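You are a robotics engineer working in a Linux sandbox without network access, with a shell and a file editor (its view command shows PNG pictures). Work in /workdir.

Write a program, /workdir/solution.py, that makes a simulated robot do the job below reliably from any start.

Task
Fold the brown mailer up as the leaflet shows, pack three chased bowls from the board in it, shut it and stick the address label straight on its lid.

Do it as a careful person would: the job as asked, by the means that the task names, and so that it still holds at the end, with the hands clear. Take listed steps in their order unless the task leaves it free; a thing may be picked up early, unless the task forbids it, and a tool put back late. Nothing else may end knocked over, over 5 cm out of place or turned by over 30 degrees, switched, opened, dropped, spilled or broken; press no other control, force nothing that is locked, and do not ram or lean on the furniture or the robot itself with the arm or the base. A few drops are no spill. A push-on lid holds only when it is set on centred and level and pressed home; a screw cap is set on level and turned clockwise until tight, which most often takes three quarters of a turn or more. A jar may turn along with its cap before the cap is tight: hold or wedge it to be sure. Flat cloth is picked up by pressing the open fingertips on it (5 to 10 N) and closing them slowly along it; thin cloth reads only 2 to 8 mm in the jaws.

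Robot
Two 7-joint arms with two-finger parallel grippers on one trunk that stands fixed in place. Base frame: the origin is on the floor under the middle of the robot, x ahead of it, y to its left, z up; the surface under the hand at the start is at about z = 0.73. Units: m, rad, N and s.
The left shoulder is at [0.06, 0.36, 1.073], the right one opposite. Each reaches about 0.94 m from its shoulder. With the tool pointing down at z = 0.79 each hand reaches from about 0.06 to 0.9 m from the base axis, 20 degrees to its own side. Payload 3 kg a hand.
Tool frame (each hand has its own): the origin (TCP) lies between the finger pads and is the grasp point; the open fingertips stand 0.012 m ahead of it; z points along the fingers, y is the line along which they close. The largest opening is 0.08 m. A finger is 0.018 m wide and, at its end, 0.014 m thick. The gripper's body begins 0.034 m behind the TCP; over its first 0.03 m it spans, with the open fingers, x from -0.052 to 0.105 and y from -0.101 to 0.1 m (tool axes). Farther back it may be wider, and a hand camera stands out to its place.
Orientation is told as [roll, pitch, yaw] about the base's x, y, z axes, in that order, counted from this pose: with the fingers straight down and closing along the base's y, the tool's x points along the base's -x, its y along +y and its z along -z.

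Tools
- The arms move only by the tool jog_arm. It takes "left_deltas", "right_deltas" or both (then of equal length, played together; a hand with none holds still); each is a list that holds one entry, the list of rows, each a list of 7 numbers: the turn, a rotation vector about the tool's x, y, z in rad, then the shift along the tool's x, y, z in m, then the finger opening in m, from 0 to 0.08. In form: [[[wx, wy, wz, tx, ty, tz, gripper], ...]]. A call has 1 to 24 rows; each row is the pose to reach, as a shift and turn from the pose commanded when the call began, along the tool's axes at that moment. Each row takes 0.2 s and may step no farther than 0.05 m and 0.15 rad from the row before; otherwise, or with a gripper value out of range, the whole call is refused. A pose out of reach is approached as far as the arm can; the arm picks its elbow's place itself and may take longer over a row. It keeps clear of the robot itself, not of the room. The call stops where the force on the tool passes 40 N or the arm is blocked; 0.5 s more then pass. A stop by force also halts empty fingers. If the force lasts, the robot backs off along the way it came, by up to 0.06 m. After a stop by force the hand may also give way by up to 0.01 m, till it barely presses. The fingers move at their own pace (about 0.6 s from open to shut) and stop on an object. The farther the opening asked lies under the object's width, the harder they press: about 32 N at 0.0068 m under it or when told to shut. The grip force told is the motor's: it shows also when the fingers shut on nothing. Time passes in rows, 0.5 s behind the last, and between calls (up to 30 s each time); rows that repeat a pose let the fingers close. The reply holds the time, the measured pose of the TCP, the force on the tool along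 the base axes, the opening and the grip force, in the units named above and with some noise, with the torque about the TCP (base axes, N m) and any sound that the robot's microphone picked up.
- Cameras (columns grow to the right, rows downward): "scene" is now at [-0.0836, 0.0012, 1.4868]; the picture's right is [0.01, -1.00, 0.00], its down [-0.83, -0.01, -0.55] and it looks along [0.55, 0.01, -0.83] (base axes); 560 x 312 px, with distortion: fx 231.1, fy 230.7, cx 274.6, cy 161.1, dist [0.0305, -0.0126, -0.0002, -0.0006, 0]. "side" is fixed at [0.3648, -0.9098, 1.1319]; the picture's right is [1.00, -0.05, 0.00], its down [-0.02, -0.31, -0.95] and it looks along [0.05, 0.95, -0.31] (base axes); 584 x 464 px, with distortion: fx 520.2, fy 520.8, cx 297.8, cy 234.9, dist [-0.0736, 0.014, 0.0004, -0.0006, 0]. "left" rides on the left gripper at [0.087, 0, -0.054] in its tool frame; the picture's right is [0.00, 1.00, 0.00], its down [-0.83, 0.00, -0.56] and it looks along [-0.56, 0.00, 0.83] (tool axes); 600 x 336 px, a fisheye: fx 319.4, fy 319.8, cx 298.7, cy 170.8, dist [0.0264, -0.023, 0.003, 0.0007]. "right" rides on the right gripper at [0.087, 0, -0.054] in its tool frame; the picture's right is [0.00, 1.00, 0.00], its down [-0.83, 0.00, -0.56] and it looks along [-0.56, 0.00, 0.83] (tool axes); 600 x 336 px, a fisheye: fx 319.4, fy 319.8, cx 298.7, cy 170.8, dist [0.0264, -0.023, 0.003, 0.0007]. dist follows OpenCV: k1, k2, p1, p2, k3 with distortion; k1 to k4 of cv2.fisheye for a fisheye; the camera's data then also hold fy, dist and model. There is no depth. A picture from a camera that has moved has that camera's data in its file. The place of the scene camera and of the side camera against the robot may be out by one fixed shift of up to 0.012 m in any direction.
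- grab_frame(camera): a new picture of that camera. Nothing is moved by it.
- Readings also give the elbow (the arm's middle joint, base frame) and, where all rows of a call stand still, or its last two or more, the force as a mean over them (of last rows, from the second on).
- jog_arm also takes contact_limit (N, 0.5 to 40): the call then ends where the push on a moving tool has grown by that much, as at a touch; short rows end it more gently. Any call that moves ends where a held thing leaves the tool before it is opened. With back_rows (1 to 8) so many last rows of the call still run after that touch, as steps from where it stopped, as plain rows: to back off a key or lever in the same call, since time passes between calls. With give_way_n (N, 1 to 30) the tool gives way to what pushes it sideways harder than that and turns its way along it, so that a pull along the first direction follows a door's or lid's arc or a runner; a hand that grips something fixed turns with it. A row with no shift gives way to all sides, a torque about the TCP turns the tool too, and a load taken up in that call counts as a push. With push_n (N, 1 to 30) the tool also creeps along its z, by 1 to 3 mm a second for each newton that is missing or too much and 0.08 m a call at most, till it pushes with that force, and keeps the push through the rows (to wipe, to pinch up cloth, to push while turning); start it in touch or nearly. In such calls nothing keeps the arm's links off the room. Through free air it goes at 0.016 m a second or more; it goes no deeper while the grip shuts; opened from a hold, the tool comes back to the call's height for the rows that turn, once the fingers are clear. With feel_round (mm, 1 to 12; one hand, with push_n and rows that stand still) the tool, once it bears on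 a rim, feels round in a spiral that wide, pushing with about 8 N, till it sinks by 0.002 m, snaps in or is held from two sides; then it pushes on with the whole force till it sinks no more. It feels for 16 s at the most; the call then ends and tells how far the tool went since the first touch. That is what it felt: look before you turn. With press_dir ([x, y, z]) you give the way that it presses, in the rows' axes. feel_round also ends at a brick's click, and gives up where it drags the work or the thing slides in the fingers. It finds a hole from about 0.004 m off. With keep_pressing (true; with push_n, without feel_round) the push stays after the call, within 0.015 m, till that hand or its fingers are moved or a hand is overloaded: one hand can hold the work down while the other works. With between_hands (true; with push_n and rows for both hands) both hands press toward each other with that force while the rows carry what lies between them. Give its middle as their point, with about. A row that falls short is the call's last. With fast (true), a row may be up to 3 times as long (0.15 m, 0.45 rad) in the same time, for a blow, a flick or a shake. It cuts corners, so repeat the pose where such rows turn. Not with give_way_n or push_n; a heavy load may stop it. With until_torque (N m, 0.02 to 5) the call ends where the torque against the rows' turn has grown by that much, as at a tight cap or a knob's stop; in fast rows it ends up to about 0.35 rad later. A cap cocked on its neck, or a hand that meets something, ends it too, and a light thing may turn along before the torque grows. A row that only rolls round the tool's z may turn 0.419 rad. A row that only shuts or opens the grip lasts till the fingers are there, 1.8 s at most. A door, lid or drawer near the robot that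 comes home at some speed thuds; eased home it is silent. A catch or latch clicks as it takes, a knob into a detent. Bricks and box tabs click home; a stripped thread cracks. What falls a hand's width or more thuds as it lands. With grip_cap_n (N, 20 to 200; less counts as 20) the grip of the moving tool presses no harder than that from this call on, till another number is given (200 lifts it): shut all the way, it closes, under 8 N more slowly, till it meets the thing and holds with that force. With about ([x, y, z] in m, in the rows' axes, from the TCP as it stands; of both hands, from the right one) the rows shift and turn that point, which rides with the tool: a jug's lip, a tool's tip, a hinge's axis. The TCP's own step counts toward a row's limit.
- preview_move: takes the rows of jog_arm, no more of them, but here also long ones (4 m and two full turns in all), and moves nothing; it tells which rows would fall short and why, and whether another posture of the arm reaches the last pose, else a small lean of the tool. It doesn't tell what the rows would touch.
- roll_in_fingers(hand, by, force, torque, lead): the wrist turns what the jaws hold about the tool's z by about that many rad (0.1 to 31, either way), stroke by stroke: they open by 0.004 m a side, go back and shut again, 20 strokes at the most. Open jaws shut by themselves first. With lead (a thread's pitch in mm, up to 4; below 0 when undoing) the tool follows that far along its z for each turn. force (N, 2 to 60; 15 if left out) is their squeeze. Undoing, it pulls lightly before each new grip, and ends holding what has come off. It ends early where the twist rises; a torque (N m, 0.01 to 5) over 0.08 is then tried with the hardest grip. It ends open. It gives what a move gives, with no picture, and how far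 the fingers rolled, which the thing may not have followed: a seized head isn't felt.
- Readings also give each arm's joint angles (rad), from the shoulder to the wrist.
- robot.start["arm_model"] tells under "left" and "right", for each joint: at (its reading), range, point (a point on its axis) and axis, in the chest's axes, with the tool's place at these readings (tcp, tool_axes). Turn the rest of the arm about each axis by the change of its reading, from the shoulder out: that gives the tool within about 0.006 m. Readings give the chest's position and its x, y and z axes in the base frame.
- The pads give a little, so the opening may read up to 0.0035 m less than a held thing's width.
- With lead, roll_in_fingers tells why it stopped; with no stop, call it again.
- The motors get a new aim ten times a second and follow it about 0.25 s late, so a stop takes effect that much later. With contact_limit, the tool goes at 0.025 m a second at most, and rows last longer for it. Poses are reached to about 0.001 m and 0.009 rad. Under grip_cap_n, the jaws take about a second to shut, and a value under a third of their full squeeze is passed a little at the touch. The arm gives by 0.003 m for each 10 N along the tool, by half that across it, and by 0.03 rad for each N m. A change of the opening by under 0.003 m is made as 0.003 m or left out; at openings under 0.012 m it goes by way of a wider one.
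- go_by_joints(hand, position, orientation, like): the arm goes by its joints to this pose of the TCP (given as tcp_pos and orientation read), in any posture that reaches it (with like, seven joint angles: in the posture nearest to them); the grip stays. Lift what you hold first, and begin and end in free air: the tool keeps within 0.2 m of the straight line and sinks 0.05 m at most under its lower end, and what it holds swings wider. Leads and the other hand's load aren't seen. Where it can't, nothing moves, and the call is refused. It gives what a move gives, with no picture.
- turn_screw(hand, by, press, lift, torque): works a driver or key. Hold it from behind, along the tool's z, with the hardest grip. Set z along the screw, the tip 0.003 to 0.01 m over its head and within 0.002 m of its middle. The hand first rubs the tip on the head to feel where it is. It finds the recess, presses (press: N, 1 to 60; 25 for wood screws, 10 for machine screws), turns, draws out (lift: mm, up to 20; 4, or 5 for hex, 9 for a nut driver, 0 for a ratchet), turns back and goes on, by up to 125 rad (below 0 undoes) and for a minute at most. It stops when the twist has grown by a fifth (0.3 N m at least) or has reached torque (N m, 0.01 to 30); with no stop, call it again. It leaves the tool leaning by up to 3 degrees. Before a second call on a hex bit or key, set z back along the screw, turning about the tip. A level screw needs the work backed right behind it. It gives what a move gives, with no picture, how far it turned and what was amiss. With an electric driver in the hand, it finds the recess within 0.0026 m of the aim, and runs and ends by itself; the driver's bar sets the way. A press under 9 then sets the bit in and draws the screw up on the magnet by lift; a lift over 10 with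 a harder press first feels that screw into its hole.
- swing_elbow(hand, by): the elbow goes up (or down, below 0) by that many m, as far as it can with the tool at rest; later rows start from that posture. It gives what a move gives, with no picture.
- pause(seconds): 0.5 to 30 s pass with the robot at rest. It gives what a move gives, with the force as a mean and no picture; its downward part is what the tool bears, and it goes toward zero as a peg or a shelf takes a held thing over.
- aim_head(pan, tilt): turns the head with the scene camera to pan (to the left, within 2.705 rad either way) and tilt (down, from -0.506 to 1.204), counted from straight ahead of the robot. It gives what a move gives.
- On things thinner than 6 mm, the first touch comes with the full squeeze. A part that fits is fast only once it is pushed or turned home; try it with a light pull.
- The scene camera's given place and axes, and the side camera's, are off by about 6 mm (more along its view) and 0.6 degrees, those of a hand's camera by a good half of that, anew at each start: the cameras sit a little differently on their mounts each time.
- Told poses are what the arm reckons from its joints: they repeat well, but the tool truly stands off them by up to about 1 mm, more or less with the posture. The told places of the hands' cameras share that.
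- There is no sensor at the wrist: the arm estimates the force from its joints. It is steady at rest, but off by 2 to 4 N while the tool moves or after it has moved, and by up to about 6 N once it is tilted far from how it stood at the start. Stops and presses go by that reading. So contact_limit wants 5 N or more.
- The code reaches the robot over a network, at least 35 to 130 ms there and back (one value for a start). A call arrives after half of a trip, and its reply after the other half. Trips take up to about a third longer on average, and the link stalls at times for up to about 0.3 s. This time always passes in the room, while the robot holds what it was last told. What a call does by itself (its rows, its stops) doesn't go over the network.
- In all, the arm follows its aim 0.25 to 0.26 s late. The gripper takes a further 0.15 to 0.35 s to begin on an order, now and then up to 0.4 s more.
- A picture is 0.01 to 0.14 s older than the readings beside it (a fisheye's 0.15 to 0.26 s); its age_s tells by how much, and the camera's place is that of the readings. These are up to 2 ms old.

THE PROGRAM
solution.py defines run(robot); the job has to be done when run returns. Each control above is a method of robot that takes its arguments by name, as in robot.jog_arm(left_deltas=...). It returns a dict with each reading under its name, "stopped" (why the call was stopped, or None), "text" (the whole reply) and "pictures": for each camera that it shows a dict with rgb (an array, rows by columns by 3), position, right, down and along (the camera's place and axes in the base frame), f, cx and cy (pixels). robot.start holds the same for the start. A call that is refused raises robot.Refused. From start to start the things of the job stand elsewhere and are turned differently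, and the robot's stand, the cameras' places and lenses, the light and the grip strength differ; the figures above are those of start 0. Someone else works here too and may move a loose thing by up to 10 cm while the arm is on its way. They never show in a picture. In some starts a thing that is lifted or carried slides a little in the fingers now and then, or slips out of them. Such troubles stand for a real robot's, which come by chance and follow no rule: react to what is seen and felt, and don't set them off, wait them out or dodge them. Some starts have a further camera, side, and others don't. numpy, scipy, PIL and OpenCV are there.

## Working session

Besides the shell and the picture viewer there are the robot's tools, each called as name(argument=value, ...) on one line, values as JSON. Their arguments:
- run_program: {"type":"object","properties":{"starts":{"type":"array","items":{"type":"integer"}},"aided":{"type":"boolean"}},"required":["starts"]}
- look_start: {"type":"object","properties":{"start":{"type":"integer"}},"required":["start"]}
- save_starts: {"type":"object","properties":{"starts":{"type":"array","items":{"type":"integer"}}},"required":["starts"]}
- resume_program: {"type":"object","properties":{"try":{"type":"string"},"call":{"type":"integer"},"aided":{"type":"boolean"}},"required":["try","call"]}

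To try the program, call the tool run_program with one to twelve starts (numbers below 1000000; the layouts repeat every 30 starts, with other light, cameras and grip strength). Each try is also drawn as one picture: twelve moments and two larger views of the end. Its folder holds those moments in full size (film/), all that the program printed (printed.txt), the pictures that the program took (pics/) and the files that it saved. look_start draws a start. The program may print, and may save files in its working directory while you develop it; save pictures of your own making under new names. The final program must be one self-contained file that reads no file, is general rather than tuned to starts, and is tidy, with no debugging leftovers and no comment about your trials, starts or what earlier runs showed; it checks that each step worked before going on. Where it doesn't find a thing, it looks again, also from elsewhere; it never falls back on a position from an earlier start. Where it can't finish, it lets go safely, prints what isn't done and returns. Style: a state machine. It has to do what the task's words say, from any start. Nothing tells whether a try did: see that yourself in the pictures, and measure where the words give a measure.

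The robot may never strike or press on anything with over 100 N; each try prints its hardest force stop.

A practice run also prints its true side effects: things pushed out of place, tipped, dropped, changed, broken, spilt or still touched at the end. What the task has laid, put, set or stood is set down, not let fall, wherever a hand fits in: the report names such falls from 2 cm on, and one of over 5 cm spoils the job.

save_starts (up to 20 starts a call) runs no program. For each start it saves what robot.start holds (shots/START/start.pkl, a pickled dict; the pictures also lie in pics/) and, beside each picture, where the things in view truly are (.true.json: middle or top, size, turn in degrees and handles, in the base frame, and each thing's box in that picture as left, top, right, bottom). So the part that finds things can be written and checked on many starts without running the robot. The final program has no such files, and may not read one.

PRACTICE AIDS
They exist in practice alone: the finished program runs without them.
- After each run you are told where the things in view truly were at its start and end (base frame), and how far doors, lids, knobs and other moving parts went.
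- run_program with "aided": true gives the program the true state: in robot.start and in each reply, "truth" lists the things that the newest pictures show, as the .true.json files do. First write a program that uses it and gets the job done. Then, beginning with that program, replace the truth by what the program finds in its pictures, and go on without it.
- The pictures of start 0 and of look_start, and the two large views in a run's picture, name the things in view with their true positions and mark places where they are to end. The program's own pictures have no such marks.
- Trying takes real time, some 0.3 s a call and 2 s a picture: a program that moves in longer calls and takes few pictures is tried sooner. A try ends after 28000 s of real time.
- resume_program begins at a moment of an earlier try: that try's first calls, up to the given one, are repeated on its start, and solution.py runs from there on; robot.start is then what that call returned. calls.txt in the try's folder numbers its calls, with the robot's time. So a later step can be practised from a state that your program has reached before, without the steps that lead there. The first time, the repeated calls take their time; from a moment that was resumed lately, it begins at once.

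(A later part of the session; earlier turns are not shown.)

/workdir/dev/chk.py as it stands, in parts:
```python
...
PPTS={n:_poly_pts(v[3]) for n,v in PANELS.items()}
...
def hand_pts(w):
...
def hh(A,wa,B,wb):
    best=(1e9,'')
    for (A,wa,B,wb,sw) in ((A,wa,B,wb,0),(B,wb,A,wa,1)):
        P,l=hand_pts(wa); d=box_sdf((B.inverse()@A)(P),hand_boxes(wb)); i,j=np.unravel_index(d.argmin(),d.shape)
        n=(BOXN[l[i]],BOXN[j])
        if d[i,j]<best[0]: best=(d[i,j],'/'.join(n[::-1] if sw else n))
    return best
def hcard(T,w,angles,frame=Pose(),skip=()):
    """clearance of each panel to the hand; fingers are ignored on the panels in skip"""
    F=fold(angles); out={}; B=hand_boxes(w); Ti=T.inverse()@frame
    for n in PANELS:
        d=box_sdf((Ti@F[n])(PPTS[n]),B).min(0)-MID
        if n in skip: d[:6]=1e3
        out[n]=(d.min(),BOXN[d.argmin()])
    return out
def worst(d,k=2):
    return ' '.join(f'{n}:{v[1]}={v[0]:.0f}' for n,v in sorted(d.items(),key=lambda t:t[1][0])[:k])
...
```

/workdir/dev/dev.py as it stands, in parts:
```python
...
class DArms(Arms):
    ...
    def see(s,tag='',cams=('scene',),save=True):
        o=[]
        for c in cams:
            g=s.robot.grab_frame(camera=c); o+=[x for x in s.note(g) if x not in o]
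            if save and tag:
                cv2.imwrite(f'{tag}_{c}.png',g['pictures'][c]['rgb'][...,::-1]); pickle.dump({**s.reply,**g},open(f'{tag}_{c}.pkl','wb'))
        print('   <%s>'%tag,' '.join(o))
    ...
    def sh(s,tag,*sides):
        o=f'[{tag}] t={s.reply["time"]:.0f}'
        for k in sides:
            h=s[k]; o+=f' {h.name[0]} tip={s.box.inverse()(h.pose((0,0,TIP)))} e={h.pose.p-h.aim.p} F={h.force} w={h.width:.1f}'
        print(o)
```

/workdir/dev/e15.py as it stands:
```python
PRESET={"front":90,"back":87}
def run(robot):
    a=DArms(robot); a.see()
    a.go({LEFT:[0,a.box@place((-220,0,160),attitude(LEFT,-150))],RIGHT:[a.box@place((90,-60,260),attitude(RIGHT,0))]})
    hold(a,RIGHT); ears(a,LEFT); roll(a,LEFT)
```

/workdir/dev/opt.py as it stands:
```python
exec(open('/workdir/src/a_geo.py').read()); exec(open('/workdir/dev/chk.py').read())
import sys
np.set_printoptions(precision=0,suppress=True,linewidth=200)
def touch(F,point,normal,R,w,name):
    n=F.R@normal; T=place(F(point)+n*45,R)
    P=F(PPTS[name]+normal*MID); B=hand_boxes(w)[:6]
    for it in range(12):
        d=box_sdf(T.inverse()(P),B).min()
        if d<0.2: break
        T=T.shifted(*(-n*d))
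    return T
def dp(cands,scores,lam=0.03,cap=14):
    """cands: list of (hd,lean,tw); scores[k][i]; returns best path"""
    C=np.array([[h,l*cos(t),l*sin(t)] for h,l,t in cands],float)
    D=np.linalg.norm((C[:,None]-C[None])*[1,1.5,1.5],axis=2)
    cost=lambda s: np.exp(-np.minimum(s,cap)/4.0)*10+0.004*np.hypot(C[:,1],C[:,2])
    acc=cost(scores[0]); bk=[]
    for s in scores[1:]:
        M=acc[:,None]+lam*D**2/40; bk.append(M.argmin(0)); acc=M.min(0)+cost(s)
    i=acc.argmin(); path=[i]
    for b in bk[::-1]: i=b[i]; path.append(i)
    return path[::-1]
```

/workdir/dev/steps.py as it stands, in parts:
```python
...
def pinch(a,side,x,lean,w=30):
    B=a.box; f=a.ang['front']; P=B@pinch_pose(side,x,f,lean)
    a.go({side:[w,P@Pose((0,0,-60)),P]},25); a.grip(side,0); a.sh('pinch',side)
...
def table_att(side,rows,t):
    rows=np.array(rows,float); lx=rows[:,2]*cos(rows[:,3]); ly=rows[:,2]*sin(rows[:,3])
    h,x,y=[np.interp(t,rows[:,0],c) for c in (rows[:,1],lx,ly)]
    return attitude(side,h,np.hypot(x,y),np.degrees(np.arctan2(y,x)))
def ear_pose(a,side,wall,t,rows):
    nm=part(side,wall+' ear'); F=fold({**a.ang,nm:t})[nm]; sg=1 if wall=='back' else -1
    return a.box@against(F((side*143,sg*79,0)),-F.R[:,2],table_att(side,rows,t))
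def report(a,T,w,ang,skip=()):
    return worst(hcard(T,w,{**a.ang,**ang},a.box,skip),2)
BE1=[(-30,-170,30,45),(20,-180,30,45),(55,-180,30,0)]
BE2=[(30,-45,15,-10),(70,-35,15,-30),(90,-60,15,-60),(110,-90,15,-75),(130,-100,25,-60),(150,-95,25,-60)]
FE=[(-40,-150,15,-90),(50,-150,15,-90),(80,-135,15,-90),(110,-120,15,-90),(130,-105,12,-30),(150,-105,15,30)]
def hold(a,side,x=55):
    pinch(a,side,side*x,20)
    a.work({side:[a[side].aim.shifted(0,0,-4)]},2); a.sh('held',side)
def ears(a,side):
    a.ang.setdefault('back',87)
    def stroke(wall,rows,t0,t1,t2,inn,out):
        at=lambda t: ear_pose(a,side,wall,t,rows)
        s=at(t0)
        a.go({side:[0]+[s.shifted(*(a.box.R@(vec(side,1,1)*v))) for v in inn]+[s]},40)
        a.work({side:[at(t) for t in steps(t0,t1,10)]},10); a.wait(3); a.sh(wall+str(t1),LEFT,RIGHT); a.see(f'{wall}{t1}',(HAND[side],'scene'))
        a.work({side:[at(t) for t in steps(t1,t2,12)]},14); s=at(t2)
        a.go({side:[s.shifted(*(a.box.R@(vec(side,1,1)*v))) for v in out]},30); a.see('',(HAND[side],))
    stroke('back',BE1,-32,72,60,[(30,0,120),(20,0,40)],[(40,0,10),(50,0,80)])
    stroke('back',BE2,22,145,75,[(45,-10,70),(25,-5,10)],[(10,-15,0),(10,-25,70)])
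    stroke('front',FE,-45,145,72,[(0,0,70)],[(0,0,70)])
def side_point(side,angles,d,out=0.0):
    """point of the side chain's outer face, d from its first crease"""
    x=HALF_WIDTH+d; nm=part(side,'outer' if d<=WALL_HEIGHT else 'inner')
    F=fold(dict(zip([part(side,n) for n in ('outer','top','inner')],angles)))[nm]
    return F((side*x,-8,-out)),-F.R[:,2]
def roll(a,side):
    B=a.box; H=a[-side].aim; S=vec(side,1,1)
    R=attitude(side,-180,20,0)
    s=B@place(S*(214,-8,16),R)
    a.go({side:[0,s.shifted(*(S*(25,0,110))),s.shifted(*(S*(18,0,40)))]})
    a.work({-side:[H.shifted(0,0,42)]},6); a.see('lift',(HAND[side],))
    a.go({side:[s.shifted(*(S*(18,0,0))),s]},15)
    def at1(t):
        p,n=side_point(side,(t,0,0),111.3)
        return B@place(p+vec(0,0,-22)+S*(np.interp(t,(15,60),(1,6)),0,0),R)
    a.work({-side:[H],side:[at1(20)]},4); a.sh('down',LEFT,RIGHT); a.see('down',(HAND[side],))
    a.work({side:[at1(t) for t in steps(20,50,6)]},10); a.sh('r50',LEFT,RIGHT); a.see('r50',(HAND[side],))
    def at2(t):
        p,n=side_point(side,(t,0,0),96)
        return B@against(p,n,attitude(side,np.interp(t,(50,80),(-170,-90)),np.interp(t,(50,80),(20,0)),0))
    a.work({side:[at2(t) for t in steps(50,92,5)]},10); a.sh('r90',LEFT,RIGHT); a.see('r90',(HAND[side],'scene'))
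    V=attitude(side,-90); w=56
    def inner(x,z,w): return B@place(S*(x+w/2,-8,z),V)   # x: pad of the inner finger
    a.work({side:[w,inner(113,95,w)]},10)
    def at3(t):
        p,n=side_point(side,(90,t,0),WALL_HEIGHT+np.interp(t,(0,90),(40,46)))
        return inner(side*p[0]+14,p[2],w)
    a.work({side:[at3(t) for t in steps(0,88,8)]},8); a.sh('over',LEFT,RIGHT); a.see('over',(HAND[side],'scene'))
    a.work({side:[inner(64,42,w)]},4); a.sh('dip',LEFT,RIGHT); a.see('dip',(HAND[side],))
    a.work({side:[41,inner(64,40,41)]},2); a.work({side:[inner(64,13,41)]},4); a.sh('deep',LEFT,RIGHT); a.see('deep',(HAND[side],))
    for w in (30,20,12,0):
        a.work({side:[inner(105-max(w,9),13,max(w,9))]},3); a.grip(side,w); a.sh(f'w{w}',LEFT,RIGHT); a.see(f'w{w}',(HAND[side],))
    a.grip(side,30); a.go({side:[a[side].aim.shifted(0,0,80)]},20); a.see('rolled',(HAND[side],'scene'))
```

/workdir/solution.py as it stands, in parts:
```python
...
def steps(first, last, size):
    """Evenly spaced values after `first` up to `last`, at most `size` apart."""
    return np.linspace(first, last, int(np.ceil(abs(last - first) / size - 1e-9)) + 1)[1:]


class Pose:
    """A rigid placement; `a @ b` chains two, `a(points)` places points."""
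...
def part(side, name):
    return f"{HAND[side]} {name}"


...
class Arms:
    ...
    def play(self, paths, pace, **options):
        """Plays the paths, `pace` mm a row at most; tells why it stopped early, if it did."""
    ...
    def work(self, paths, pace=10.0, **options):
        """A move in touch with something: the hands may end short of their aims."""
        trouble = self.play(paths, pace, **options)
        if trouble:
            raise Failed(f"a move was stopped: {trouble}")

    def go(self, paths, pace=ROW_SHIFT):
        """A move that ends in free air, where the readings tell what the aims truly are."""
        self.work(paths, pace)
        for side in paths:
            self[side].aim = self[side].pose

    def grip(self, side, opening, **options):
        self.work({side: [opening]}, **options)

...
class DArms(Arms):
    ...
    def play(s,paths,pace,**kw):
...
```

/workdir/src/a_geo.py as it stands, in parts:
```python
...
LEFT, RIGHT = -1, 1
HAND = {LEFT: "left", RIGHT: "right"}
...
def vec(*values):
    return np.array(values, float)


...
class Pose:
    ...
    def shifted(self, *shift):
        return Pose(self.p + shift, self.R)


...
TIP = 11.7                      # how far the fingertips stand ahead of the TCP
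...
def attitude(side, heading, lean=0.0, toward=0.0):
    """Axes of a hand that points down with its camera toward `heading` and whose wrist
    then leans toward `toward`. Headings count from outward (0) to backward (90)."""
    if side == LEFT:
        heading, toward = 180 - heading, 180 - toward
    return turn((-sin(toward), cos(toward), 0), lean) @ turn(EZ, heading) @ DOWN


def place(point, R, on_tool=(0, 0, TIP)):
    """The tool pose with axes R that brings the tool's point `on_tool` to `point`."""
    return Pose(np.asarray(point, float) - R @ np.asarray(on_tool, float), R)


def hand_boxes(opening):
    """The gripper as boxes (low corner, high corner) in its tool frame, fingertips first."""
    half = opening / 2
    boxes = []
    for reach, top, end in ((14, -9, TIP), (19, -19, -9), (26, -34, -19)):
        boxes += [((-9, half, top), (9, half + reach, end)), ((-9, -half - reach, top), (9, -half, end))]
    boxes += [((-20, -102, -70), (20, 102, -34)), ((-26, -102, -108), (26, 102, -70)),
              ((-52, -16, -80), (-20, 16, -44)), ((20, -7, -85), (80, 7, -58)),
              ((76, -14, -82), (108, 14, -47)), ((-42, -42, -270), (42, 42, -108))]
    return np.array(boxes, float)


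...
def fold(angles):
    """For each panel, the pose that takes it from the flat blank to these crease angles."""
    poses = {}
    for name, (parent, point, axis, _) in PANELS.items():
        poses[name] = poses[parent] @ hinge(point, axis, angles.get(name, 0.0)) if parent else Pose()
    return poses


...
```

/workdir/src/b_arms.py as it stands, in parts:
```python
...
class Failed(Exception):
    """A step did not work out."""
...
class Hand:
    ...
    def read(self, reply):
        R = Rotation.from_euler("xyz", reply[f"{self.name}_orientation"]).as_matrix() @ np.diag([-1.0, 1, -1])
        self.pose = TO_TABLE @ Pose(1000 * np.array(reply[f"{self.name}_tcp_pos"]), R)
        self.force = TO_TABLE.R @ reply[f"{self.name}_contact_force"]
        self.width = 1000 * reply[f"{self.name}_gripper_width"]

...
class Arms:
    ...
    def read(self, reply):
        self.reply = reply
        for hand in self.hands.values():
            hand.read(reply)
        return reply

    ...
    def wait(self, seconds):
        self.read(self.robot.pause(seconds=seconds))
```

View /workdir/v/a.png

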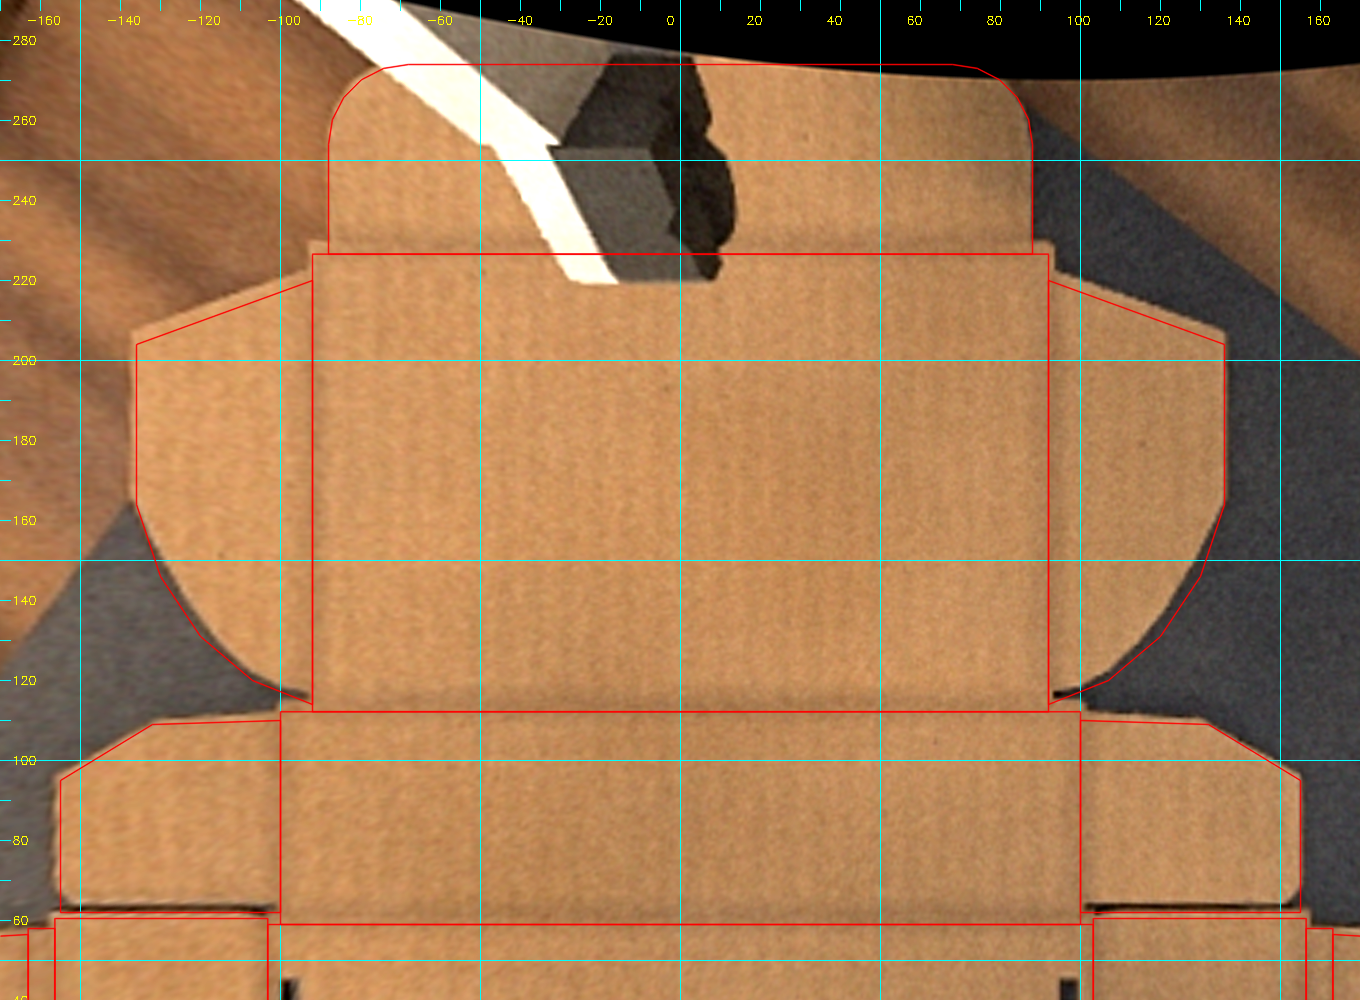

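```bash
cd /workdir/dev; cat > o1.py <<'E'
exec(open('opt.py').read())
def support(R,direction,boxes):
    d=R.T@direction
    return max((np.where(d>0,hi,lo)-(0,0,TIP))@d for lo,hi in boxes)
def against(point,normal,R,opening=0):
    return place(point+normal*support(R,-normal,hand_boxes(opening)[:2]),R)
for n in list(PPTS):
    if n.startswith('left') or n in('base','tuck'): PPTS[n]=PPTS[n][:1]
hold=place((-55,-59,39.5),attitude(LEFT,0,20,0),(0,0,0))
cands=[(hd,l,t) for hd in range(-110,21,10) for l,t in [(l,t) for l in (15,22,30,37) for t in (-90,-60,-40,-20,0,20)]]
r=float(sys.argv[1])
betas=(-30,-15,0,15,30,45,60,70,80,90,100,110,120,130,140,150)
S=[];W=[]
for beta in betas:
    ang={'front':90,'back':87,'lid':2,'right front ear':-27}; nm=f'right back ear'; ang[nm]=beta
    F=fold(ang)[nm]
    s=[];w=[]
    for hd,lean,tw in cands:
        R=attitude(RIGHT,hd,lean,tw)
        T=against(F(vec(146,59+r,0)),-F.R[:,2],R)
        d=hcard(T,0,ang,skip=(nm,)); c=min(v[0] for v in d.values())
        P,l=hand_pts(0); Q=T(P); far=Q[Q[:,0]>225]; lo=far[:,2].min()-33 if len(far) else 99
        sc=min(c,lo+5,Q[l>=2][:,2].min()-5); why=worst(d,1) if sc==c else 'env'
        s.append(sc); w.append(why)
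    S.append(np.array(s)); W.append(w)
for k,i in enumerate(dp(cands,S,0.1)): print(r,betas[k],cands[i],'%.0f'%S[k][i],W[k][i],'best %.0f'%S[k].max(),cands[S[k].argmax()])
E
(python3 o1.py 20 > /tmp/a.txt &  python3 o1.py 30 > /tmp/b.txt; wait); paste /tmp/a.txt /tmp/b.txt
```

```text
20.0 -30 (10, 22, 20) 5 env best 7 (-90, 15, 20)	30.0 -30 (20, 22, 20) 12 right wing:block=12 best 12 (20, 22, 20)
20.0 -15 (0, 22, 20) 7 env best 7 (0, 22, 20)	30.0 -15 (10, 22, 20) 8 right wing:block=8 best 8 (0, 22, 0)
20.0 0 (-20, 22, 0) 7 env best 9 (-10, 22, 20)	30.0 0 (-10, 22, 20) 9 right wing:body2=9 best 9 (-110, 22, 20)
20.0 15 (-50, 22, -20) 7 right wing:body2=7 best 7 (-50, 22, -20)	30.0 15 (-20, 30, 20) 8 env best 9 (20, 30, -40)
20.0 30 (-70, 22, -40) 8 right wing:block=8 best 8 (-70, 22, -40)	30.0 30 (10, 22, -20) 6 right wing:block=6 best 14 (10, 30, -40)
20.0 45 (-80, 22, -40) 7 env best 9 (0, 22, -20)	30.0 45 (0, 22, -20) 12 right wing:body=12 best 12 (0, 22, -20)
20.0 60 (-70, 30, -60) 14 right wing:block=14 best 14 (-70, 30, -60)	30.0 60 (-10, 22, -20) 11 right wing:body=11 best 13 (-70, 30, -60)
20.0 70 (-70, 22, -60) 8 right wing:block=8 best 8 (-60, 30, -40)	30.0 70 (-20, 22, -20) 13 right wing:body=13 best 13 (-20, 22, -20)
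20.0 80 (-80, 22, -40) 8 right wing:block=8 best 9 (-30, 22, -20)	30.0 80 (-30, 22, -20) 12 right wing:block=12 best 14 (-50, 30, -40)
20.0 90 (-90, 15, -60) 8 right wing:block=8 best 10 (-40, 22, -20)	30.0 90 (-40, 22, -40) 13 front:body=13 best 15 (-60, 30, -40)
20.0 100 (-100, 22, -90) 14 front:stalk=14 best 14 (-110, 22, -60)	30.0 100 (-50, 22, -40) 14 right wing:block=14 best 17 (-110, 30, -60)
20.0 110 (-100, 22, -90) 14 front:stalk=14 best 15 (-110, 22, -60)	30.0 110 (-60, 15, -60) 11 right wing:block=11 best 19 (-110, 30, -60)
20.0 120 (-90, 22, -90) 14 front:stalk=14 best 15 (-100, 22, -60)	30.0 120 (-70, 15, -90) 11 lid:block=11 best 18 (-100, 22, -90)
20.0 130 (-90, 22, -90) 13 front:stalk=13 best 14 (-100, 22, -60)	30.0 130 (-80, 22, -90) 12 right front ear:cam=12 best 18 (-90, 22, -90)
20.0 140 (-90, 22, -90) 11 front:stalk=11 best 11 (-100, 22, -90)	30.0 140 (-90, 22, -90) 15 front:cam=15 best 15 (-90, 22, -90)
20.0 150 (-90, 22, -90) 8 front:cam=8 best 8 (-90, 22, -90)	30.0 150 (-90, 22, -90) 9 front:cam=9 best 9 (-90, 22, -90)
```

```bash
cd /workdir; python3 - <<'E'
s=open('dev/steps.py').read()
s=s.replace("BE1=[(-30,-170,30,45),(20,-180,30,45),(55,-180,30,0)]\nBE2=[(30,-45,15,-10),(70,-35,15,-30),(90,-60,15,-60),(110,-90,15,-75),(130,-100,25,-60),(150,-95,25,-60)]",
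"BE=[(-30,0,24,10),(10,0,25,0),(45,0,24,-15),(60,-10,23,-20),(80,-30,23,-25),(100,-50,22,-45),(115,-65,20,-65),(130,-80,22,-85),(145,-90,22,-90)]")
s=s.replace("F((side*143,sg*79,0))","F((side*(146 if sg>0 else 143),sg*(86 if sg>0 else 79),0))")
s=s.replace("""    stroke('back',BE1,-32,72,60,[(30,0,120),(20,0,40)],[(40,0,10),(50,0,80)])
    stroke('back',BE2,22,145,75,[(45,-10,70),(25,-5,10)],[(10,-15,0),(10,-25,70)])
""","""    stroke('back',BE,-34,145,72,[(50,0,120),(25,0,40)],[(10,-10,10),(25,-25,70)])
""")
s=s.replace("""    R=attitude(side,-180,20,0)
    s=B@place(S*(214,-8,16),R)""","""    R=attitude(side,-180,30,0)
    s=B@place(S*(216,-3,14),R)""")
s=s.replace("F((side*x,-8,-out))","F((side*x,-5,-out))").replace("S*(x+w/2,-8,z)","S*(x+w/2,-5,z)")
s=s.replace("return B@place(p+vec(0,0,-22)+S*(np.interp(t,(15,60),(1,6)),0,0),R)","return B@place(p+vec(0,0,-20)+S*(np.interp(t,(15,50),(-3,0)),0,0),R)")
s=s.replace("np.interp(t,(50,80),(20,0))","np.interp(t,(50,80),(28,0))")
s=s.replace("""        a.work({side:[inner(105-max(w,9),13,max(w,9))]},3); a.grip(side,w); a.sh""","""        for _ in range(3):
            t=a.play({side:[inner(105-max(w,9),13,max(w,9))]},3)
            if not t: break
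            print(t[:90])
        a.grip(side,w); a.sh""")
s+='''
def trace(tag,items,skip=()):
    best={}
    for k,(T,w,ang) in items:
        for n,(d,b) in hcard(T,w,ang,skip=skip).items():
            if d<best.get(n,(9e9,))[0]: best[n]=(d,b,k)
    print(tag,' '.join(f'{n}:{b}={d:.0f}@{k:.0f}' for n,(d,b,k) in sorted(best.items(),key=lambda t:t[1][0])[:4]))
'''
open('dev/steps.py','w').write(s)
E
cat > /tmp/t.py <<'E'
exec(open('/workdir/solution.py').read())
class A: ang={'front':90,'back':87,'lid':2,'left front ear':-27}; box=Pose()
trace('BE',[(t,(ear_pose(A,LEFT,'back',t,BE),0,{**A.ang,'left back ear':t})) for t in range(-34,146,4)],('left back ear',))
A.ang['left back ear']=82
trace('FE',[(t,(ear_pose(A,LEFT,'front',t,FE),0,{**A.ang,'left front ear':t})) for t in range(-45,146,4)],('left front ear',))
E
dev/mk steps.py e15.py; python3 /tmp/t.py; python3 dev/fake.py runs/024_start19/b_scene.pkl 2>&1 | grep -v "<" | grep -v "^\[" | cut -c1-150; head -8 runs/026_start19/calls.txt | tail -0; grep -n "" runs/026_start19/calls.txt | sed -n 63,70p
```

```text
BE left wing:block=-9@10 left front ear:cam=5@122 front:body=11@118 lid:block=14@142
FE left back ear:tip=3@99 left front ear:body=8@107 lid:body=9@79 left wing:body=11@63
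   ?? hand-hand 0 body2/block row 26/27
   ?? hand-hand 4 body/block row 0/13
63:63 124.2 s grab_frame
64:64 124.4 s grab_frame
65:65 128.6 s jog_arm
66:66 131.6 s jog_arm
67:67 132.9 s jog_arm
68:68 133.9 s jog_arm
69:69 136.5 s jog_arm
70:70 139.3 s jog_arm
```

```bash
cd /workdir; python3 - <<'E'
s=open('dev/steps.py').read()
s=s.replace("BE=[(-30,0,24,10),(10,0,25,0),(45,0,24,-15),","BE=[(-30,0,26,5),(10,0,26,0),(45,0,24,-15),")
s=s.replace("F((side*(146 if sg>0 else 143),sg*(86 if sg>0 else 79),0))","F((side*(np.interp(t,(25,60),(154,146)) if sg>0 else 143),sg*(87 if sg>0 else 79),0))")
s=s.replace("def hold(a,side,x=55):\n    pinch(a,side,side*x,20)\n    a.work({side:[a[side].aim.shifted(0,0,-4)]},2)","def hold(a,side,x=62):\n    pinch(a,side,side*x,22)\n    a.work({side:[a[side].aim.shifted(0,0,-6)]},2)")
s=s.replace("a.wait(3); a.sh(wall+str(t1),LEFT,RIGHT); a.see(f'{wall}{t1}',(HAND[side],'scene'))","a.wait(3); a.sh(wall+str(t1),side); a.see('',(HAND[side],))")
for t in ("'r50'","'r90'","'over'","'dip'","'deep'","f'w{w}'"): s=s.replace(f"a.sh({t},LEFT,RIGHT)",f"a.sh({t},side)")
s=s.replace("a.see('r50',(HAND[side],))","").replace("; a.see('lift',(HAND[side],))","").replace("(HAND[side],'scene'))\n    V=","(HAND[side],))\n    V=").replace("a.see('over',(HAND[side],'scene'))","a.see('over',(HAND[side],))")
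open('dev/steps.py','w').write(s)
E
dev/mk steps.py e15.py; python3 /tmp/t.py; python3 dev/fake.py runs/024_start19/b_scene.pkl 2>&1 | grep -v "<" | grep -v "^\[" | cut -c1-150
```

```text
BE left wing:block=-3@26 left front ear:cam=6@122 front:body=12@118 lid:block=14@142
FE left back ear:tip=3@99 left front ear:body=8@107 lid:body=9@79 left wing:body=11@63
```

resume_program(try="024_start19", call=63, aided=true)

```text
start 19: the program crashed; ended at 196 s after 35 calls; force stops 1, the hardest at 47 N; side effects: parcel front is still touched; parcel left side is still touched; parcel left inner is still touched; picture: runs/027_start19/film.png
truly, at the start (base frame, m): brown mailer middle [0.546, 0.001, 0.731], turned -90.0 degrees; chased bowl middle [0.619, 0.35, 0.751], turned -71.0 degrees; brown mailer inside top [0.55, 0.001, 0.733], turned -90.0 degrees; chased bowl middle [0.529, 0.318, 0.751], turned -71.0 degrees; chased bowl middle [0.709, 0.381, 0.751], turned -71.0 degrees; address label middle [0.528, -0.323, 0.805], turned -92.0 degrees; brown mailer right front ear middle [0.462, -0.125, 0.731], turned to -0.0 degrees (shut 90.0, open 0.0); brown mailer front wall middle [0.461, 0.001, 0.731], turned to 0.0 degrees (shut 90.0, open 0.0); brown mailer right outer wall middle [0.546, -0.129, 0.731], turned to -0.0 degrees (shut 90.0, open 0.0); brown mailer right wall top middle [0.546, -0.159, 0.731], turned to 0.0 degrees (shut 90.0, open 0.0); brown mailer right inner wall middle [0.546, -0.188, 0.731], turned to 0.0 degrees (shut 90.0, open 0.0); brown mailer right back ear middle [0.631, -0.125, 0.731], turned to 0.0 degrees (shut 90.0, open 0.0); brown mailer back wall middle [0.632, 0.001, 0.731], turned to -0.0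 degrees (shut 90.0, open 0.0); brown mailer left front ear middle [0.462, 0.127, 0.731], turned to -0.0 degrees (shut 90.0, open 0.0); brown mailer left outer wall middle [0.546, 0.131, 0.731], turned to -0.0 degrees (shut 90.0, open 0.0); board middle [0.619, 0.35, 0.735], turned -71.0 degrees
truly, at the end (base frame, m): brown mailer middle [0.513, 0.004, 0.732], turned -86.0 degrees; chased bowl middle [0.617, 0.344, 0.751], turned -69.0 degrees; brown mailer inside top [0.517, 0.004, 0.733], turned -86.0 degrees; chased bowl middle [0.528, 0.31, 0.751], turned -69.0 degrees; chased bowl middle [0.706, 0.377, 0.751], turned -69.0 degrees; address label middle [0.528, -0.323, 0.805], turned -92.0 degrees; brown mailer left inner wall middle [0.508, 0.081, 0.779], turned to 96.0 degrees (shut 90.0, open 0.0); brown mailer left wall top middle [0.506, 0.105, 0.788], turned to 19.7 degrees (shut 90.0, open 0.0); brown mailer left outer wall middle [0.506, 0.107, 0.758], turned to 90.5 degrees (shut 90.0, open 0.0); brown mailer left front ear middle [0.473, 0.101, 0.757], turned to 90.0 degrees (shut 90.0, open 0.0); brown mailer left back ear middle [0.55, 0.106, 0.764], turned to 92.1 degrees (shut 90.0, open 0.0); brown mailer right front ear middle [0.45, -0.123, 0.757], turned to -26.8 degrees (shut 90.0, open 0.0); brown mailer front wall middle [0.454, 0.0, 0.758], turned to 89.6 degrees (shut 90.0, open 0.0); brown mailer right outer wall middle [0.521, -0.126, 0.732], turned to 0.8 degrees (shut 90.0, open 0.0); brown mailer left lid wing middle [0.589, 0.11, 0.842], turned to 63.2 degrees (shut 90.0, open 0.0); brown mailer back wall middle [0.581, 0.008, 0.756], turned to 69.0 degrees (shut 90.0, open 0.0)
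truly, parts that move: brown mailer right front ear turns from 90 (shut) to 0 (open) degrees: -0 at the start, -26.9 to -0 on the way, -26.8 at the end; brown mailer front wall turns from 90 (shut) to 0 (open) degrees: 0 at the start, 0 to 92.2 on the way, 89.6 at the end; brown mailer right outer wall turns from 90 (shut) to 0 (open) degrees: -0 at the start, -0 to 1 on the way, 0.8 at the end; brown mailer right wall top turns from 90 (shut) to 0 (open) degrees: 0 at the start, 0 to 0 on the way, -0 at the end; brown mailer right inner wall turns from 90 (shut) to 0 (open) degrees: 0 at the start, 0 to 0 on the way, -0 at the end; brown mailer right back ear turns from 90 (shut) to 0 (open) degrees: 0 at the start, -12.6 to 0 on the way, -12.6 at the end; brown mailer back wall turns from 90 (shut) to 0 (open) degrees: -0 at the start, -0 to 87 on the way, 69 at the end; brown mailer left front ear turns from 90 (shut) to 0 (open) degrees: -0 at the start, -26.9 to 143.1 on the way, 90 at the end
   <> M=-5,511,1,y4,t0 LBE=-13 LFE=-27 LID=2 RLW=-1
[pinch] t=133 r tip=[ 58.3 -60.2  28.6] e=[0.3 0.  0.1] F=[ 1.  -0.   2.1] w=2.9
[held] t=134 r tip=[ 58.2 -59.8  28.5] e=[0.1 0.4 6. ] F=[ 1.2 -3.5 16.5] w=2.9
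[back145] t=151 l tip=[-70.4  20.3  32.1] e=[ 1.2 -0.4  0.5] F=[-0.2 -2.   1.6] w=0.0
   <> M=-4,512,1,y3,t0 LBE=133 RFE=-27 FW=90 BW=73 ROW=1 LLW=63 LWT=1 LFE=-27
   <> M=-5,512,2,y4,t0 RFE=-27 FW=90 ROW=1 LLW=63 LBE=75 LWT=1 LFE=-27
[front145] t=168 l tip=[-73.3 -21.7  21.1] e=[-0.3  0.7 -0.3] F=[-2.1  0.4  1.4] w=0.0
   <> M=-5,511,2,y4,t0 LFE=143 RFE=-27 FW=90 LBE=75 LWT=1 ROW=1 BW=66
   <> M=-5,511,2,y4,t0 RFE=-27 FW=90 LFE=81 ROW=1 LBE=75 LWT=1 LLW=63
[down] t=181 l tip=[-207.    -5.2   17.1] e=[-1.2 -0.3 -1. ] F=[-8.3  0.   0.4] w=0.0 r tip=[ 60.4 -59.2  27.7] e=[2.4 1.2 5.1] F=[ 7.  -2.3 13.5] w=2.9
   <down> M=-3,511,2,y4,t0 LIW=10 LWT=11 RFE=-27 FW=90 LOW=6 ROW=1 LFE=81 LBE=75 BW=67
[r50] t=184 l tip=[-176.7   -5.8   65.2] e=[ 1.1 -0.8 -0.6] F=[-2.8 -0.7 -0.7] w=0.0
[r90] t=188 l tip=[-116.9   -6.1   97.1] e=[ 0.5 -1.3 -0.9] F=[-2.1 -0.3 -1.4] w=0.0
   <r90> M=-4,511,3,y4,t2 LIW=6 LWT=6 RFE=-27 FW=92 LOW=86 LBE=88 LFE=89 LLW=63 ROW=1
[over] t=192 l tip=[-99.3  -5.2  59.6] e=[ 1.  -0.2  1.8] F=[-3.1 -1.2  5.7] w=55.9
   <over> M=-4,512,1,y4,t0 LWT=42 LIW=49 LOW=91 LFE=93 RFE=-27 FW=90 LBE=98 ROW=1 LLW=63
[dip] t=193 l tip=[-90.9  -6.2  46.8] e=[ 2.  -0.1  4.8] F=[-2.8 -1.3 12.3] w=56.0
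   <dip> M=-4,512,1,y4,t0 LWT=25 LIW=87 LOW=91 LFE=98 LBE=94 RFE=-27 FW=90 ROW=1 LLW=63
Traceback (most recent call last):
  File "solution.py", line 545, in run
    hold(a,RIGHT); ears(a,LEFT); roll(a,LEFT)
                                 ~~~~^^^^^^^^
  File "solution.py", line 526, in roll
    a.work({side:[41,inner(64,40,41)]},2); a.work({side:[inner(64,13,41)]},4); a.sh('deep',side); a.see('deep',(HAND[side],))
                                           ~~~~~~^^^^^^^^^^^^^^^^^^^^^^^^^^^^
  File "solution.py", line 278, in work
    raise Failed(f"a move was stopped: {trouble}")
<run_path>.Failed: a move was stopped: stopped in row 5 (left hand): the force on the tool passed its limit at 47 N (the readings are from after the stop); the commanded pose is now the measured one
```

```bash
cd /workdir; sed -i 's/((76, -14, -82), (108, 14, -47))/((70, -20, -85), (108, 20, -41))/' src/a_geo.py; cd dev; cat >> opt.py <<'E'
def finger_against(point,normal,R,w):
    """the finger that lies toward `normal` touches the plane with its pad side"""
    k=1 if R[:,1]@normal>0 else -1
    d=R.T@-normal; reach=9*abs(d[0])+(0 if d[2]>0 else -20*d[2])
    return place(point+normal*reach,R,(0,k*w/2,TIP))
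E
cat > o1.py <<'E'
exec(open('opt.py').read())
for n in list(PPTS):
    if n.startswith('left') or n in('base','tuck'): PPTS[n]=PPTS[n][:1]
hold=place((-62,-59,39.5),attitude(LEFT,0,22,0),(0,0,0))
cands=[(hd,l,t) for hd in range(-110,11,10) for l,t in [(0,0)]+[(l,t) for l in (10,17,24) for t in (-90,-60,-40,-20,0)]]
W2=float(sys.argv[1])
betas=(-30,-15,0,15,30,45,60,70,80,90,100,110,120,130,140,150)
S=[];W=[]
for beta in betas:
    ang={'front':90,'back':87,'lid':2,'right front ear':-27}; nm=f'right back ear'; ang[nm]=beta
    F=fold(ang)[nm]; w_=80 if beta<=90 else W2
    s=[];w=[]
    for hd,lean,tw in cands:
        R=attitude(RIGHT,hd,lean,tw)
        if abs(R[:,1]@F.R[:,2])<0.45: s.append(-50); w.append('x'); continue
        T=finger_against(F(vec(147,59+24,0)),-F.R[:,2],R,w_)
        d=hcard(T,w_,ang,skip=(nm,)); c=min(v[0] for v in d.values())
        P,l=hand_pts(w_); Q=T(P); far=Q[Q[:,0]>225]; lo=far[:,2].min()-33 if len(far) else 99
        sc=min(c,lo+3,Q[:,2].min()); why=worst(d,1) if sc==c else 'env'
        if sc>0 and beta>60:
            h=hh(T,w_,hold,3)[0]
            if h<sc: sc=h; why='hh'
        s.append(sc); w.append(why)
    S.append(np.array(s)); W.append(w)
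for k,i in enumerate(dp(cands,S,0.1)): print(betas[k],cands[i],'%.0f'%S[k][i],W[k][i],'best %.0f'%S[k].max(),cands[S[k].argmax()])
E
(python3 o1.py 80 > /tmp/a.txt &  python3 o1.py 36 > /tmp/b.txt; wait); paste /tmp/a.txt /tmp/b.txt
```

```text
-30 (10, 17, 0) -1 right wing:block=-1 best -1 (10, 17, 0)	-30 (10, 17, 0) -1 right wing:block=-1 best -1 (10, 17, 0)
-15 (10, 17, 0) 8 right wing:body2=8 best 8 (10, 17, 0)	-15 (10, 17, 0) 8 right wing:body2=8 best 8 (10, 17, 0)
0 (0, 17, 0) 9 right wing:body2=9 best 9 (0, 17, 0)	0 (0, 17, 0) 9 right wing:body2=9 best 9 (0, 17, 0)
15 (-20, 17, -20) 11 right wing:body2=11 best 11 (-20, 17, -20)	15 (-20, 17, -20) 11 right wing:body2=11 best 11 (-20, 17, -20)
30 (-40, 17, -20) 11 front:fin2=11 best 12 (-50, 24, -40)	30 (-40, 17, -20) 11 front:fin2=11 best 12 (-50, 24, -40)
45 (-50, 17, -20) 14 front:fin=14 best 14 (-50, 24, -20)	45 (-50, 17, -20) 14 front:fin=14 best 14 (-50, 24, -20)
60 (-60, 17, -20) 14 right wing:block=14 best 15 (-60, 24, -20)	60 (-60, 17, -20) 14 right wing:block=14 best 15 (-60, 24, -20)
70 (-60, 17, -20) 17 right front ear:cam=17 best 17 (-60, 17, -20)	70 (-60, 17, -20) 17 right front ear:cam=17 best 17 (-60, 17, -20)
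80 (-60, 17, -20) 15 right front ear:cam=15 best 15 (-60, 17, -20)	80 (-60, 17, -20) 15 right front ear:cam=15 best 15 (-60, 17, -20)
90 (-70, 17, -20) 14 lid:block=14 best 15 (-60, 24, 0)	90 (-60, 17, -20) 14 right front ear:cam=14 best 15 (-60, 24, 0)
100 (-80, 24, -20) 10 lid:block=10 best 14 (-60, 24, 0)	100 (-60, 10, -40) 11 right wing:body2=11 best 12 (-60, 10, -60)
110 (-90, 24, -40) 11 front:cam=11 best 11 (-90, 24, -40)	110 (-70, 10, -60) 9 lid:block=9 best 10 (-60, 17, -20)
120 (-90, 24, -40) 10 lid:block=10 best 10 (-70, 24, -20)	120 (-70, 10, -60) 7 lid:block=7 best 7 (-70, 10, -60)
130 (-90, 24, -40) 7 lid:block=7 best 7 (-90, 24, -40)	130 (-70, 10, -60) 4 hh best 5 (-90, 17, -60)
140 (-90, 24, -40) 3 lid:block=3 best 3 (-90, 24, -40)	140 (-80, 17, -60) 2 front:cam=2 best 2 (-80, 17, -60)
150 (-90, 17, -90) -0 lid:block=-0 best -0 (-90, 17, -90)	150 (-90, 17, -90) -0 lid:block=-0 best -0 (-90, 17, -90)
```

```bash
cd /workdir; python3 - <<'E'
s=open('dev/steps.py').read()
i=s.index("BE=[(");j=s.index("\n",i)
s=s[:i]+"BE=[(-24,8,18,-5),(0,0,18,0),(15,-20,18,-15),(30,-40,18,-20),(45,-50,18,-20),(80,-60,18,-20),(100,-80,22,-30),(115,-90,24,-40),(135,-90,24,-50),(145,-90,23,-65)]"+s[j:]
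i=s.index("def ear_pose");j=s.index("def report")
s=s[:i]+'''def pad_against(point,normal,R,w):
    k=1 if R[:,1]@normal>0 else -1
    d=R.T@-normal
    return place(point+normal*(9*abs(d[0])-20*min(d[2],0)),R,(0,k*w/2,TIP))
def ear_pose(a,side,wall,t,rows):
    nm=part(side,wall+' ear'); F=fold({**a.ang,nm:t})[nm]; R=table_att(side,rows,t)
    if wall=='back': return a.box@pad_against(F((side*146,83,0)),-F.R[:,2],R,80)
    return a.box@against(F((side*143,-79,0)),-F.R[:,2],R)
'''+s[j:]
s=s.replace("a.go({side:[0]+[s.shifted","a.go({side:[80 if wall=='back' else 0]+[s.shifted")
s=s.replace("stroke('back',BE,-34,145,72,[(50,0,120),(25,0,40)],[(10,-10,10),(25,-25,70)])","stroke('back',BE,-23,143,68,[(50,-5,120),(18,0,50)],[(20,-10,70)])")
open('dev/steps.py','w').write(s)
E
cat > /tmp/t.py <<'E'
exec(open('/workdir/solution.py').read())
class A: ang={'front':90,'back':87,'lid':2,'left front ear':-27}; box=Pose()
trace('BE',[(t,(ear_pose(A,LEFT,'back',t,BE),80,{**A.ang,'left back ear':t})) for t in range(-23,144,3)],('left back ear',))
A.ang['left back ear']=82
trace('FE',[(t,(ear_pose(A,LEFT,'front',t,FE),0,{**A.ang,'left front ear':t})) for t in range(-45,146,4)],('left front ear',))
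E
dev/mk steps.py e15.py; python3 /tmp/t.py; python3 dev/fake.py runs/024_start19/b_scene.pkl 2>&1 | grep -v "<" | grep -v "^\[" | cut -c1-150
```

```text
BE front:cam=0@142 left wing:body2=5@-23 lid:block=6@142 left front ear:fin2=9@25
FE left back ear:tip=3@99 left front ear:body=8@107 lid:body=9@79 left wing:body=11@63
   ?? hand-hand -1 body/body row 22/23
```

```bash
cd /workdir; sed -i "s/stroke('back',BE,-23,143,68/stroke('back',BE,-23,136,66/; s/def hold(a,side,x=62)/def hold(a,side,x=66)/" dev/steps.py; dev/mk steps.py e15.py; python3 dev/fake.py runs/024_start19/b_scene.pkl 2>&1 | grep -v "<" | grep -v "^\[" | cut -c1-150
```

```text
(no output)
```

resume_program(try="024_start19", call=63, aided=true)

```text
start 19: the program crashed; ended at 197 s after 37 calls; force stops 0; side effects: parcel front is still touched; parcel left side is still touched; parcel left inner is still touched; picture: runs/028_start19/film.png
truly, at the start (base frame, m): brown mailer middle [0.546, 0.001, 0.731], turned -90.0 degrees; chased bowl middle [0.619, 0.35, 0.751], turned -71.0 degrees; brown mailer inside top [0.55, 0.001, 0.733], turned -90.0 degrees; chased bowl middle [0.529, 0.318, 0.751], turned -71.0 degrees; chased bowl middle [0.709, 0.381, 0.751], turned -71.0 degrees; address label middle [0.528, -0.323, 0.805], turned -92.0 degrees; brown mailer right front ear middle [0.462, -0.125, 0.731], turned to -0.0 degrees (shut 90.0, open 0.0); brown mailer front wall middle [0.461, 0.001, 0.731], turned to 0.0 degrees (shut 90.0, open 0.0); brown mailer right outer wall middle [0.546, -0.129, 0.731], turned to -0.0 degrees (shut 90.0, open 0.0); brown mailer right wall top middle [0.546, -0.159, 0.731], turned to 0.0 degrees (shut 90.0, open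 0.0); brown mailer right inner wall middle [0.546, -0.188, 0.731], turned to 0.0 degrees (shut 90.0, open 0.0); brown mailer right back ear middle [0.631, -0.125, 0.731], turned to 0.0 degrees (shut 90.0, open 0.0); brown mailer back wall middle [0.632, 0.001, 0.731], turned to -0.0 degrees (shut 90.0, open 0.0); brown mailer left front ear middle [0.462, 0.127, 0.731], turned to -0.0 degrees (shut 90.0, open 0.0); brown mailer left outer wall middle [0.546, 0.131, 0.731], turned to -0.0 degrees (shut 90.0, open 0.0); board middle [0.619, 0.35, 0.735], turned -71.0 degrees
truly, at the end (base frame, m): brown mailer middle [0.511, 0.005, 0.732], turned -86.0 degrees; chased bowl middle [0.617, 0.343, 0.751], turned -69.0 degrees; brown mailer inside top [0.515, 0.005, 0.733], turned -86.0 degrees; chased bowl middle [0.528, 0.308, 0.751], turned -69.0 degrees; chased bowl middle [0.705, 0.377, 0.751], turned -69.0 degrees; address label middle [0.528, -0.323, 0.805], turned -92.0 degrees; brown mailer left inner wall middle [0.505, 0.092, 0.763], turned to 90.7 degrees (shut 90.0, open 0.0); brown mailer left outer wall middle [0.504, 0.108, 0.758], turned to 89.2 degrees (shut 90.0, open 0.0); brown mailer left front ear middle [0.471, 0.102, 0.757], turned to 89.5 degrees (shut 90.0, open 0.0); brown mailer left wall top middle [0.504, 0.105, 0.786], turned to 66.3 degrees (shut 90.0, open 0.0); brown mailer left back ear middle [0.541, 0.107, 0.76], turned to 90.6 degrees (shut 90.0, open 0.0); brown mailer right front ear middle [0.449, -0.123, 0.757], turned to -26.8 degrees (shut 90.0, open 0.0); brown mailer front wall middle [0.452, 0.001, 0.758], turned to 90.0 degrees (shut 90.0, open 0.0); brown mailer right outer wall middle [0.52, -0.125, 0.732], turned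 to 0.3 degrees (shut 90.0, open 0.0); brown mailer back wall middle [0.574, 0.009, 0.758], turned to 81.6 degrees (shut 90.0, open 0.0); brown mailer right wall top middle [0.523, -0.155, 0.732], turned to -0.0 degrees (shut 90.0, open 0.0)
truly, parts that move: brown mailer right front ear turns from 90 (shut) to 0 (open) degrees: -0 at the start, -26.9 to -0 on the way, -26.8 at the end; brown mailer front wall turns from 90 (shut) to 0 (open) degrees: 0 at the start, 0 to 92.1 on the way, 90 at the end; brown mailer right outer wall turns from 90 (shut) to 0 (open) degrees: -0 at the start, -0 to 0.4 on the way, 0.3 at the end; brown mailer right wall top turns from 90 (shut) to 0 (open) degrees: 0 at the start, 0 to 0 on the way, -0 at the end; brown mailer right inner wall turns from 90 (shut) to 0 (open) degrees: 0 at the start, 0 to 0 on the way, 0 at the end; brown mailer right back ear turns from 90 (shut) to 0 (open) degrees: 0 at the start, -12.6 to 0 on the way, -12.6 at the end; brown mailer back wall turns from 90 (shut) to 0 (open) degrees: -0 at the start, -0 to 87 on the way, 81.6 at the end; brown mailer left front ear turns from 90 (shut) to 0 (open) degrees: -0 at the start, -26.9 to 144.9 on the way, 89.5 at the end
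   <> M=-5,511,1,y4,t0 LBE=-13 LFE=-27 LID=2 RLW=-1
[pinch] t=133 r tip=[ 61.9 -61.   28.5] e=[ 0.1 -0.2  0.1] F=[ 0.8 -0.1  1.7] w=2.9
[held] t=134 r tip=[ 61.8 -60.6  28.5] e=[0.  0.2 6.1] F=[ 2.  -3.2 16.9] w=2.9
[back136] t=149 l tip=[-34.2  21.   37.2] e=[-0.9 -0.5 -0.3] F=[-2.4 -1.8  0.9] w=79.6
   <> M=-5,510,1,y4,t0 LBE=133 RFE=-27 BW=81 FW=90 LID=1 LFE=-27
   <> M=-5,510,2,y4,t0 RFE=-27 FW=90 LBE=75 LFE=-27 BW=79
[front145] t=164 l tip=[-72.9 -22.6  20.3] e=[ 0.2 -0.2 -0.9] F=[-1.2 -1.1 -0.3] w=0.0
   <> M=-5,510,2,y4,t0 LFE=145 RFE=-27 FW=90 LBE=75 BW=79
   <> M=-5,510,2,y4,t0 RFE=-27 FW=90 LFE=83 LBE=75
[down] t=177 l tip=[-207.6   -4.3   17.2] e=[-2.   0.5 -1. ] F=[-9.2  0.7  0.8] w=0.0 r tip=[ 64.3 -58.6  27.7] e=[2.4 1.4 5.2] F=[ 6.2 -3.3 12.4] w=2.9
   <down> M=-2,511,1,y4,t0 LIW=10 RFE=-27 LWT=10 FW=90 LOW=6 LFE=83 LBE=75 BW=79
[r50] t=180 l tip=[-179.    -6.    64.9] e=[-0.1 -0.1 -0.9] F=[-3.9  0.   0.6] w=0.0
[r90] t=184 l tip=[-117.1   -6.6   96.7] e=[ 1.3 -0.7 -1.3] F=[-1.7 -0.5  0.4] w=0.0
   <r90> M=-4,510,3,y4,t2 LIW=6 LWT=9 RFE=-27 FW=92 LOW=85 LBE=88 LFE=89
[over] t=188 l tip=[-99.3  -5.1  58. ] e=[ 1.  -0.1  0.2] F=[-4.4 -1.1  3.5] w=56.0
   <over> M=-3,511,1,y4,t0 LWT=70 LIW=19 LOW=90 LFE=91 RFE=-27 LBE=98 FW=90
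[dip] t=190 l tip=[-92.2  -6.2  42.5] e=[ 1.8 -0.2  0.5] F=[-2.4 -2.1  5.4] w=56.2
   <dip> M=-3,511,1,y4,t0 LWT=66 LIW=51 LOW=90 LFE=90 LBE=97 RFE=-27 FW=90
[deep] t=194 l tip=[-86.4  -7.2  12.1] e=[ 0.3 -1.3 -0.9] F=[-1.7 -1.7  1.5] w=40.0
   <deep> M=-4,511,2,y4,t0 LIW=76 LOW=87 LFE=89 LWT=66 LBE=89 RFE=-27 FW=90 BW=81
Traceback (most recent call last):
  File "solution.py", line 550, in run
    hold(a,RIGHT); ears(a,LEFT); roll(a,LEFT)
                                 ~~~~^^^^^^^^
  File "solution.py", line 537, in roll
    a.grip(side,w); a.sh(f'w{w}',side); a.see(f'w{w}',(HAND[side],))
    ~~~~~~^^^^^^^^
  File "solution.py", line 287, in grip
    self.work({side: [opening]}, **options)
    ~~~~~~~~~^^^^^^^^^^^^^^^^^^^^^^^^^^^^^^
  File "solution.py", line 278, in work
    raise Failed(f"a move was stopped: {trouble}")
<run_path>.Failed: a move was stopped: stopped in row 1 (left hand): the held thing left the tool; the commanded pose is now the measured one
```

```bash
cd /workdir; sed -i 's/((-52, -16, -80), (-20, 16, -44))/((-52, -16, -80), (-20, 16, -36))/' src/a_geo.py; cat > dev/e16.py <<'E'
PRESET={"front":90,"back":81}
def persist(a,paths,pace,**kw):
    for _ in range(4):
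        t=a.play(paths,pace,**kw)
        if not t: return
        print('    stop:',t[:80])
        if 'held thing' not in t: raise Failed(t)
def run(robot):
    a=DArms(robot); a.see('',('left',)); side=LEFT; B=a.box; S=vec(side,1,1); V=attitude(side,-90)
    def inner(x,z,w): return B@place(S*(x+w/2,-5,z),V)
    for w in (20,12,0):
        persist(a,{side:[w,inner(105-max(w,9),13,max(w,9))]},3); a.wait(1); a.sh(f'w{w}',side); a.see(f'w{w}',(HAND[side],))
    a.wait(4); a.see('',(HAND[side],))
    persist(a,{side:[inner(96,8,9)]},2); a.sh('down',side); a.see('dn',(HAND[side],))
    persist(a,{side:[30]},3); a.go({side:[a[side].aim.shifted(0,0,80)]},20); a.see('rolled',(HAND[side],'scene'))
E
dev/mk steps.py e16.py; tail -4 runs/028_start19/calls.txt
```

```text
97 193.6 s jog_arm
98 193.7 s grab_frame
99 195.4 s jog_arm
100 197.0 s jog_arm
```

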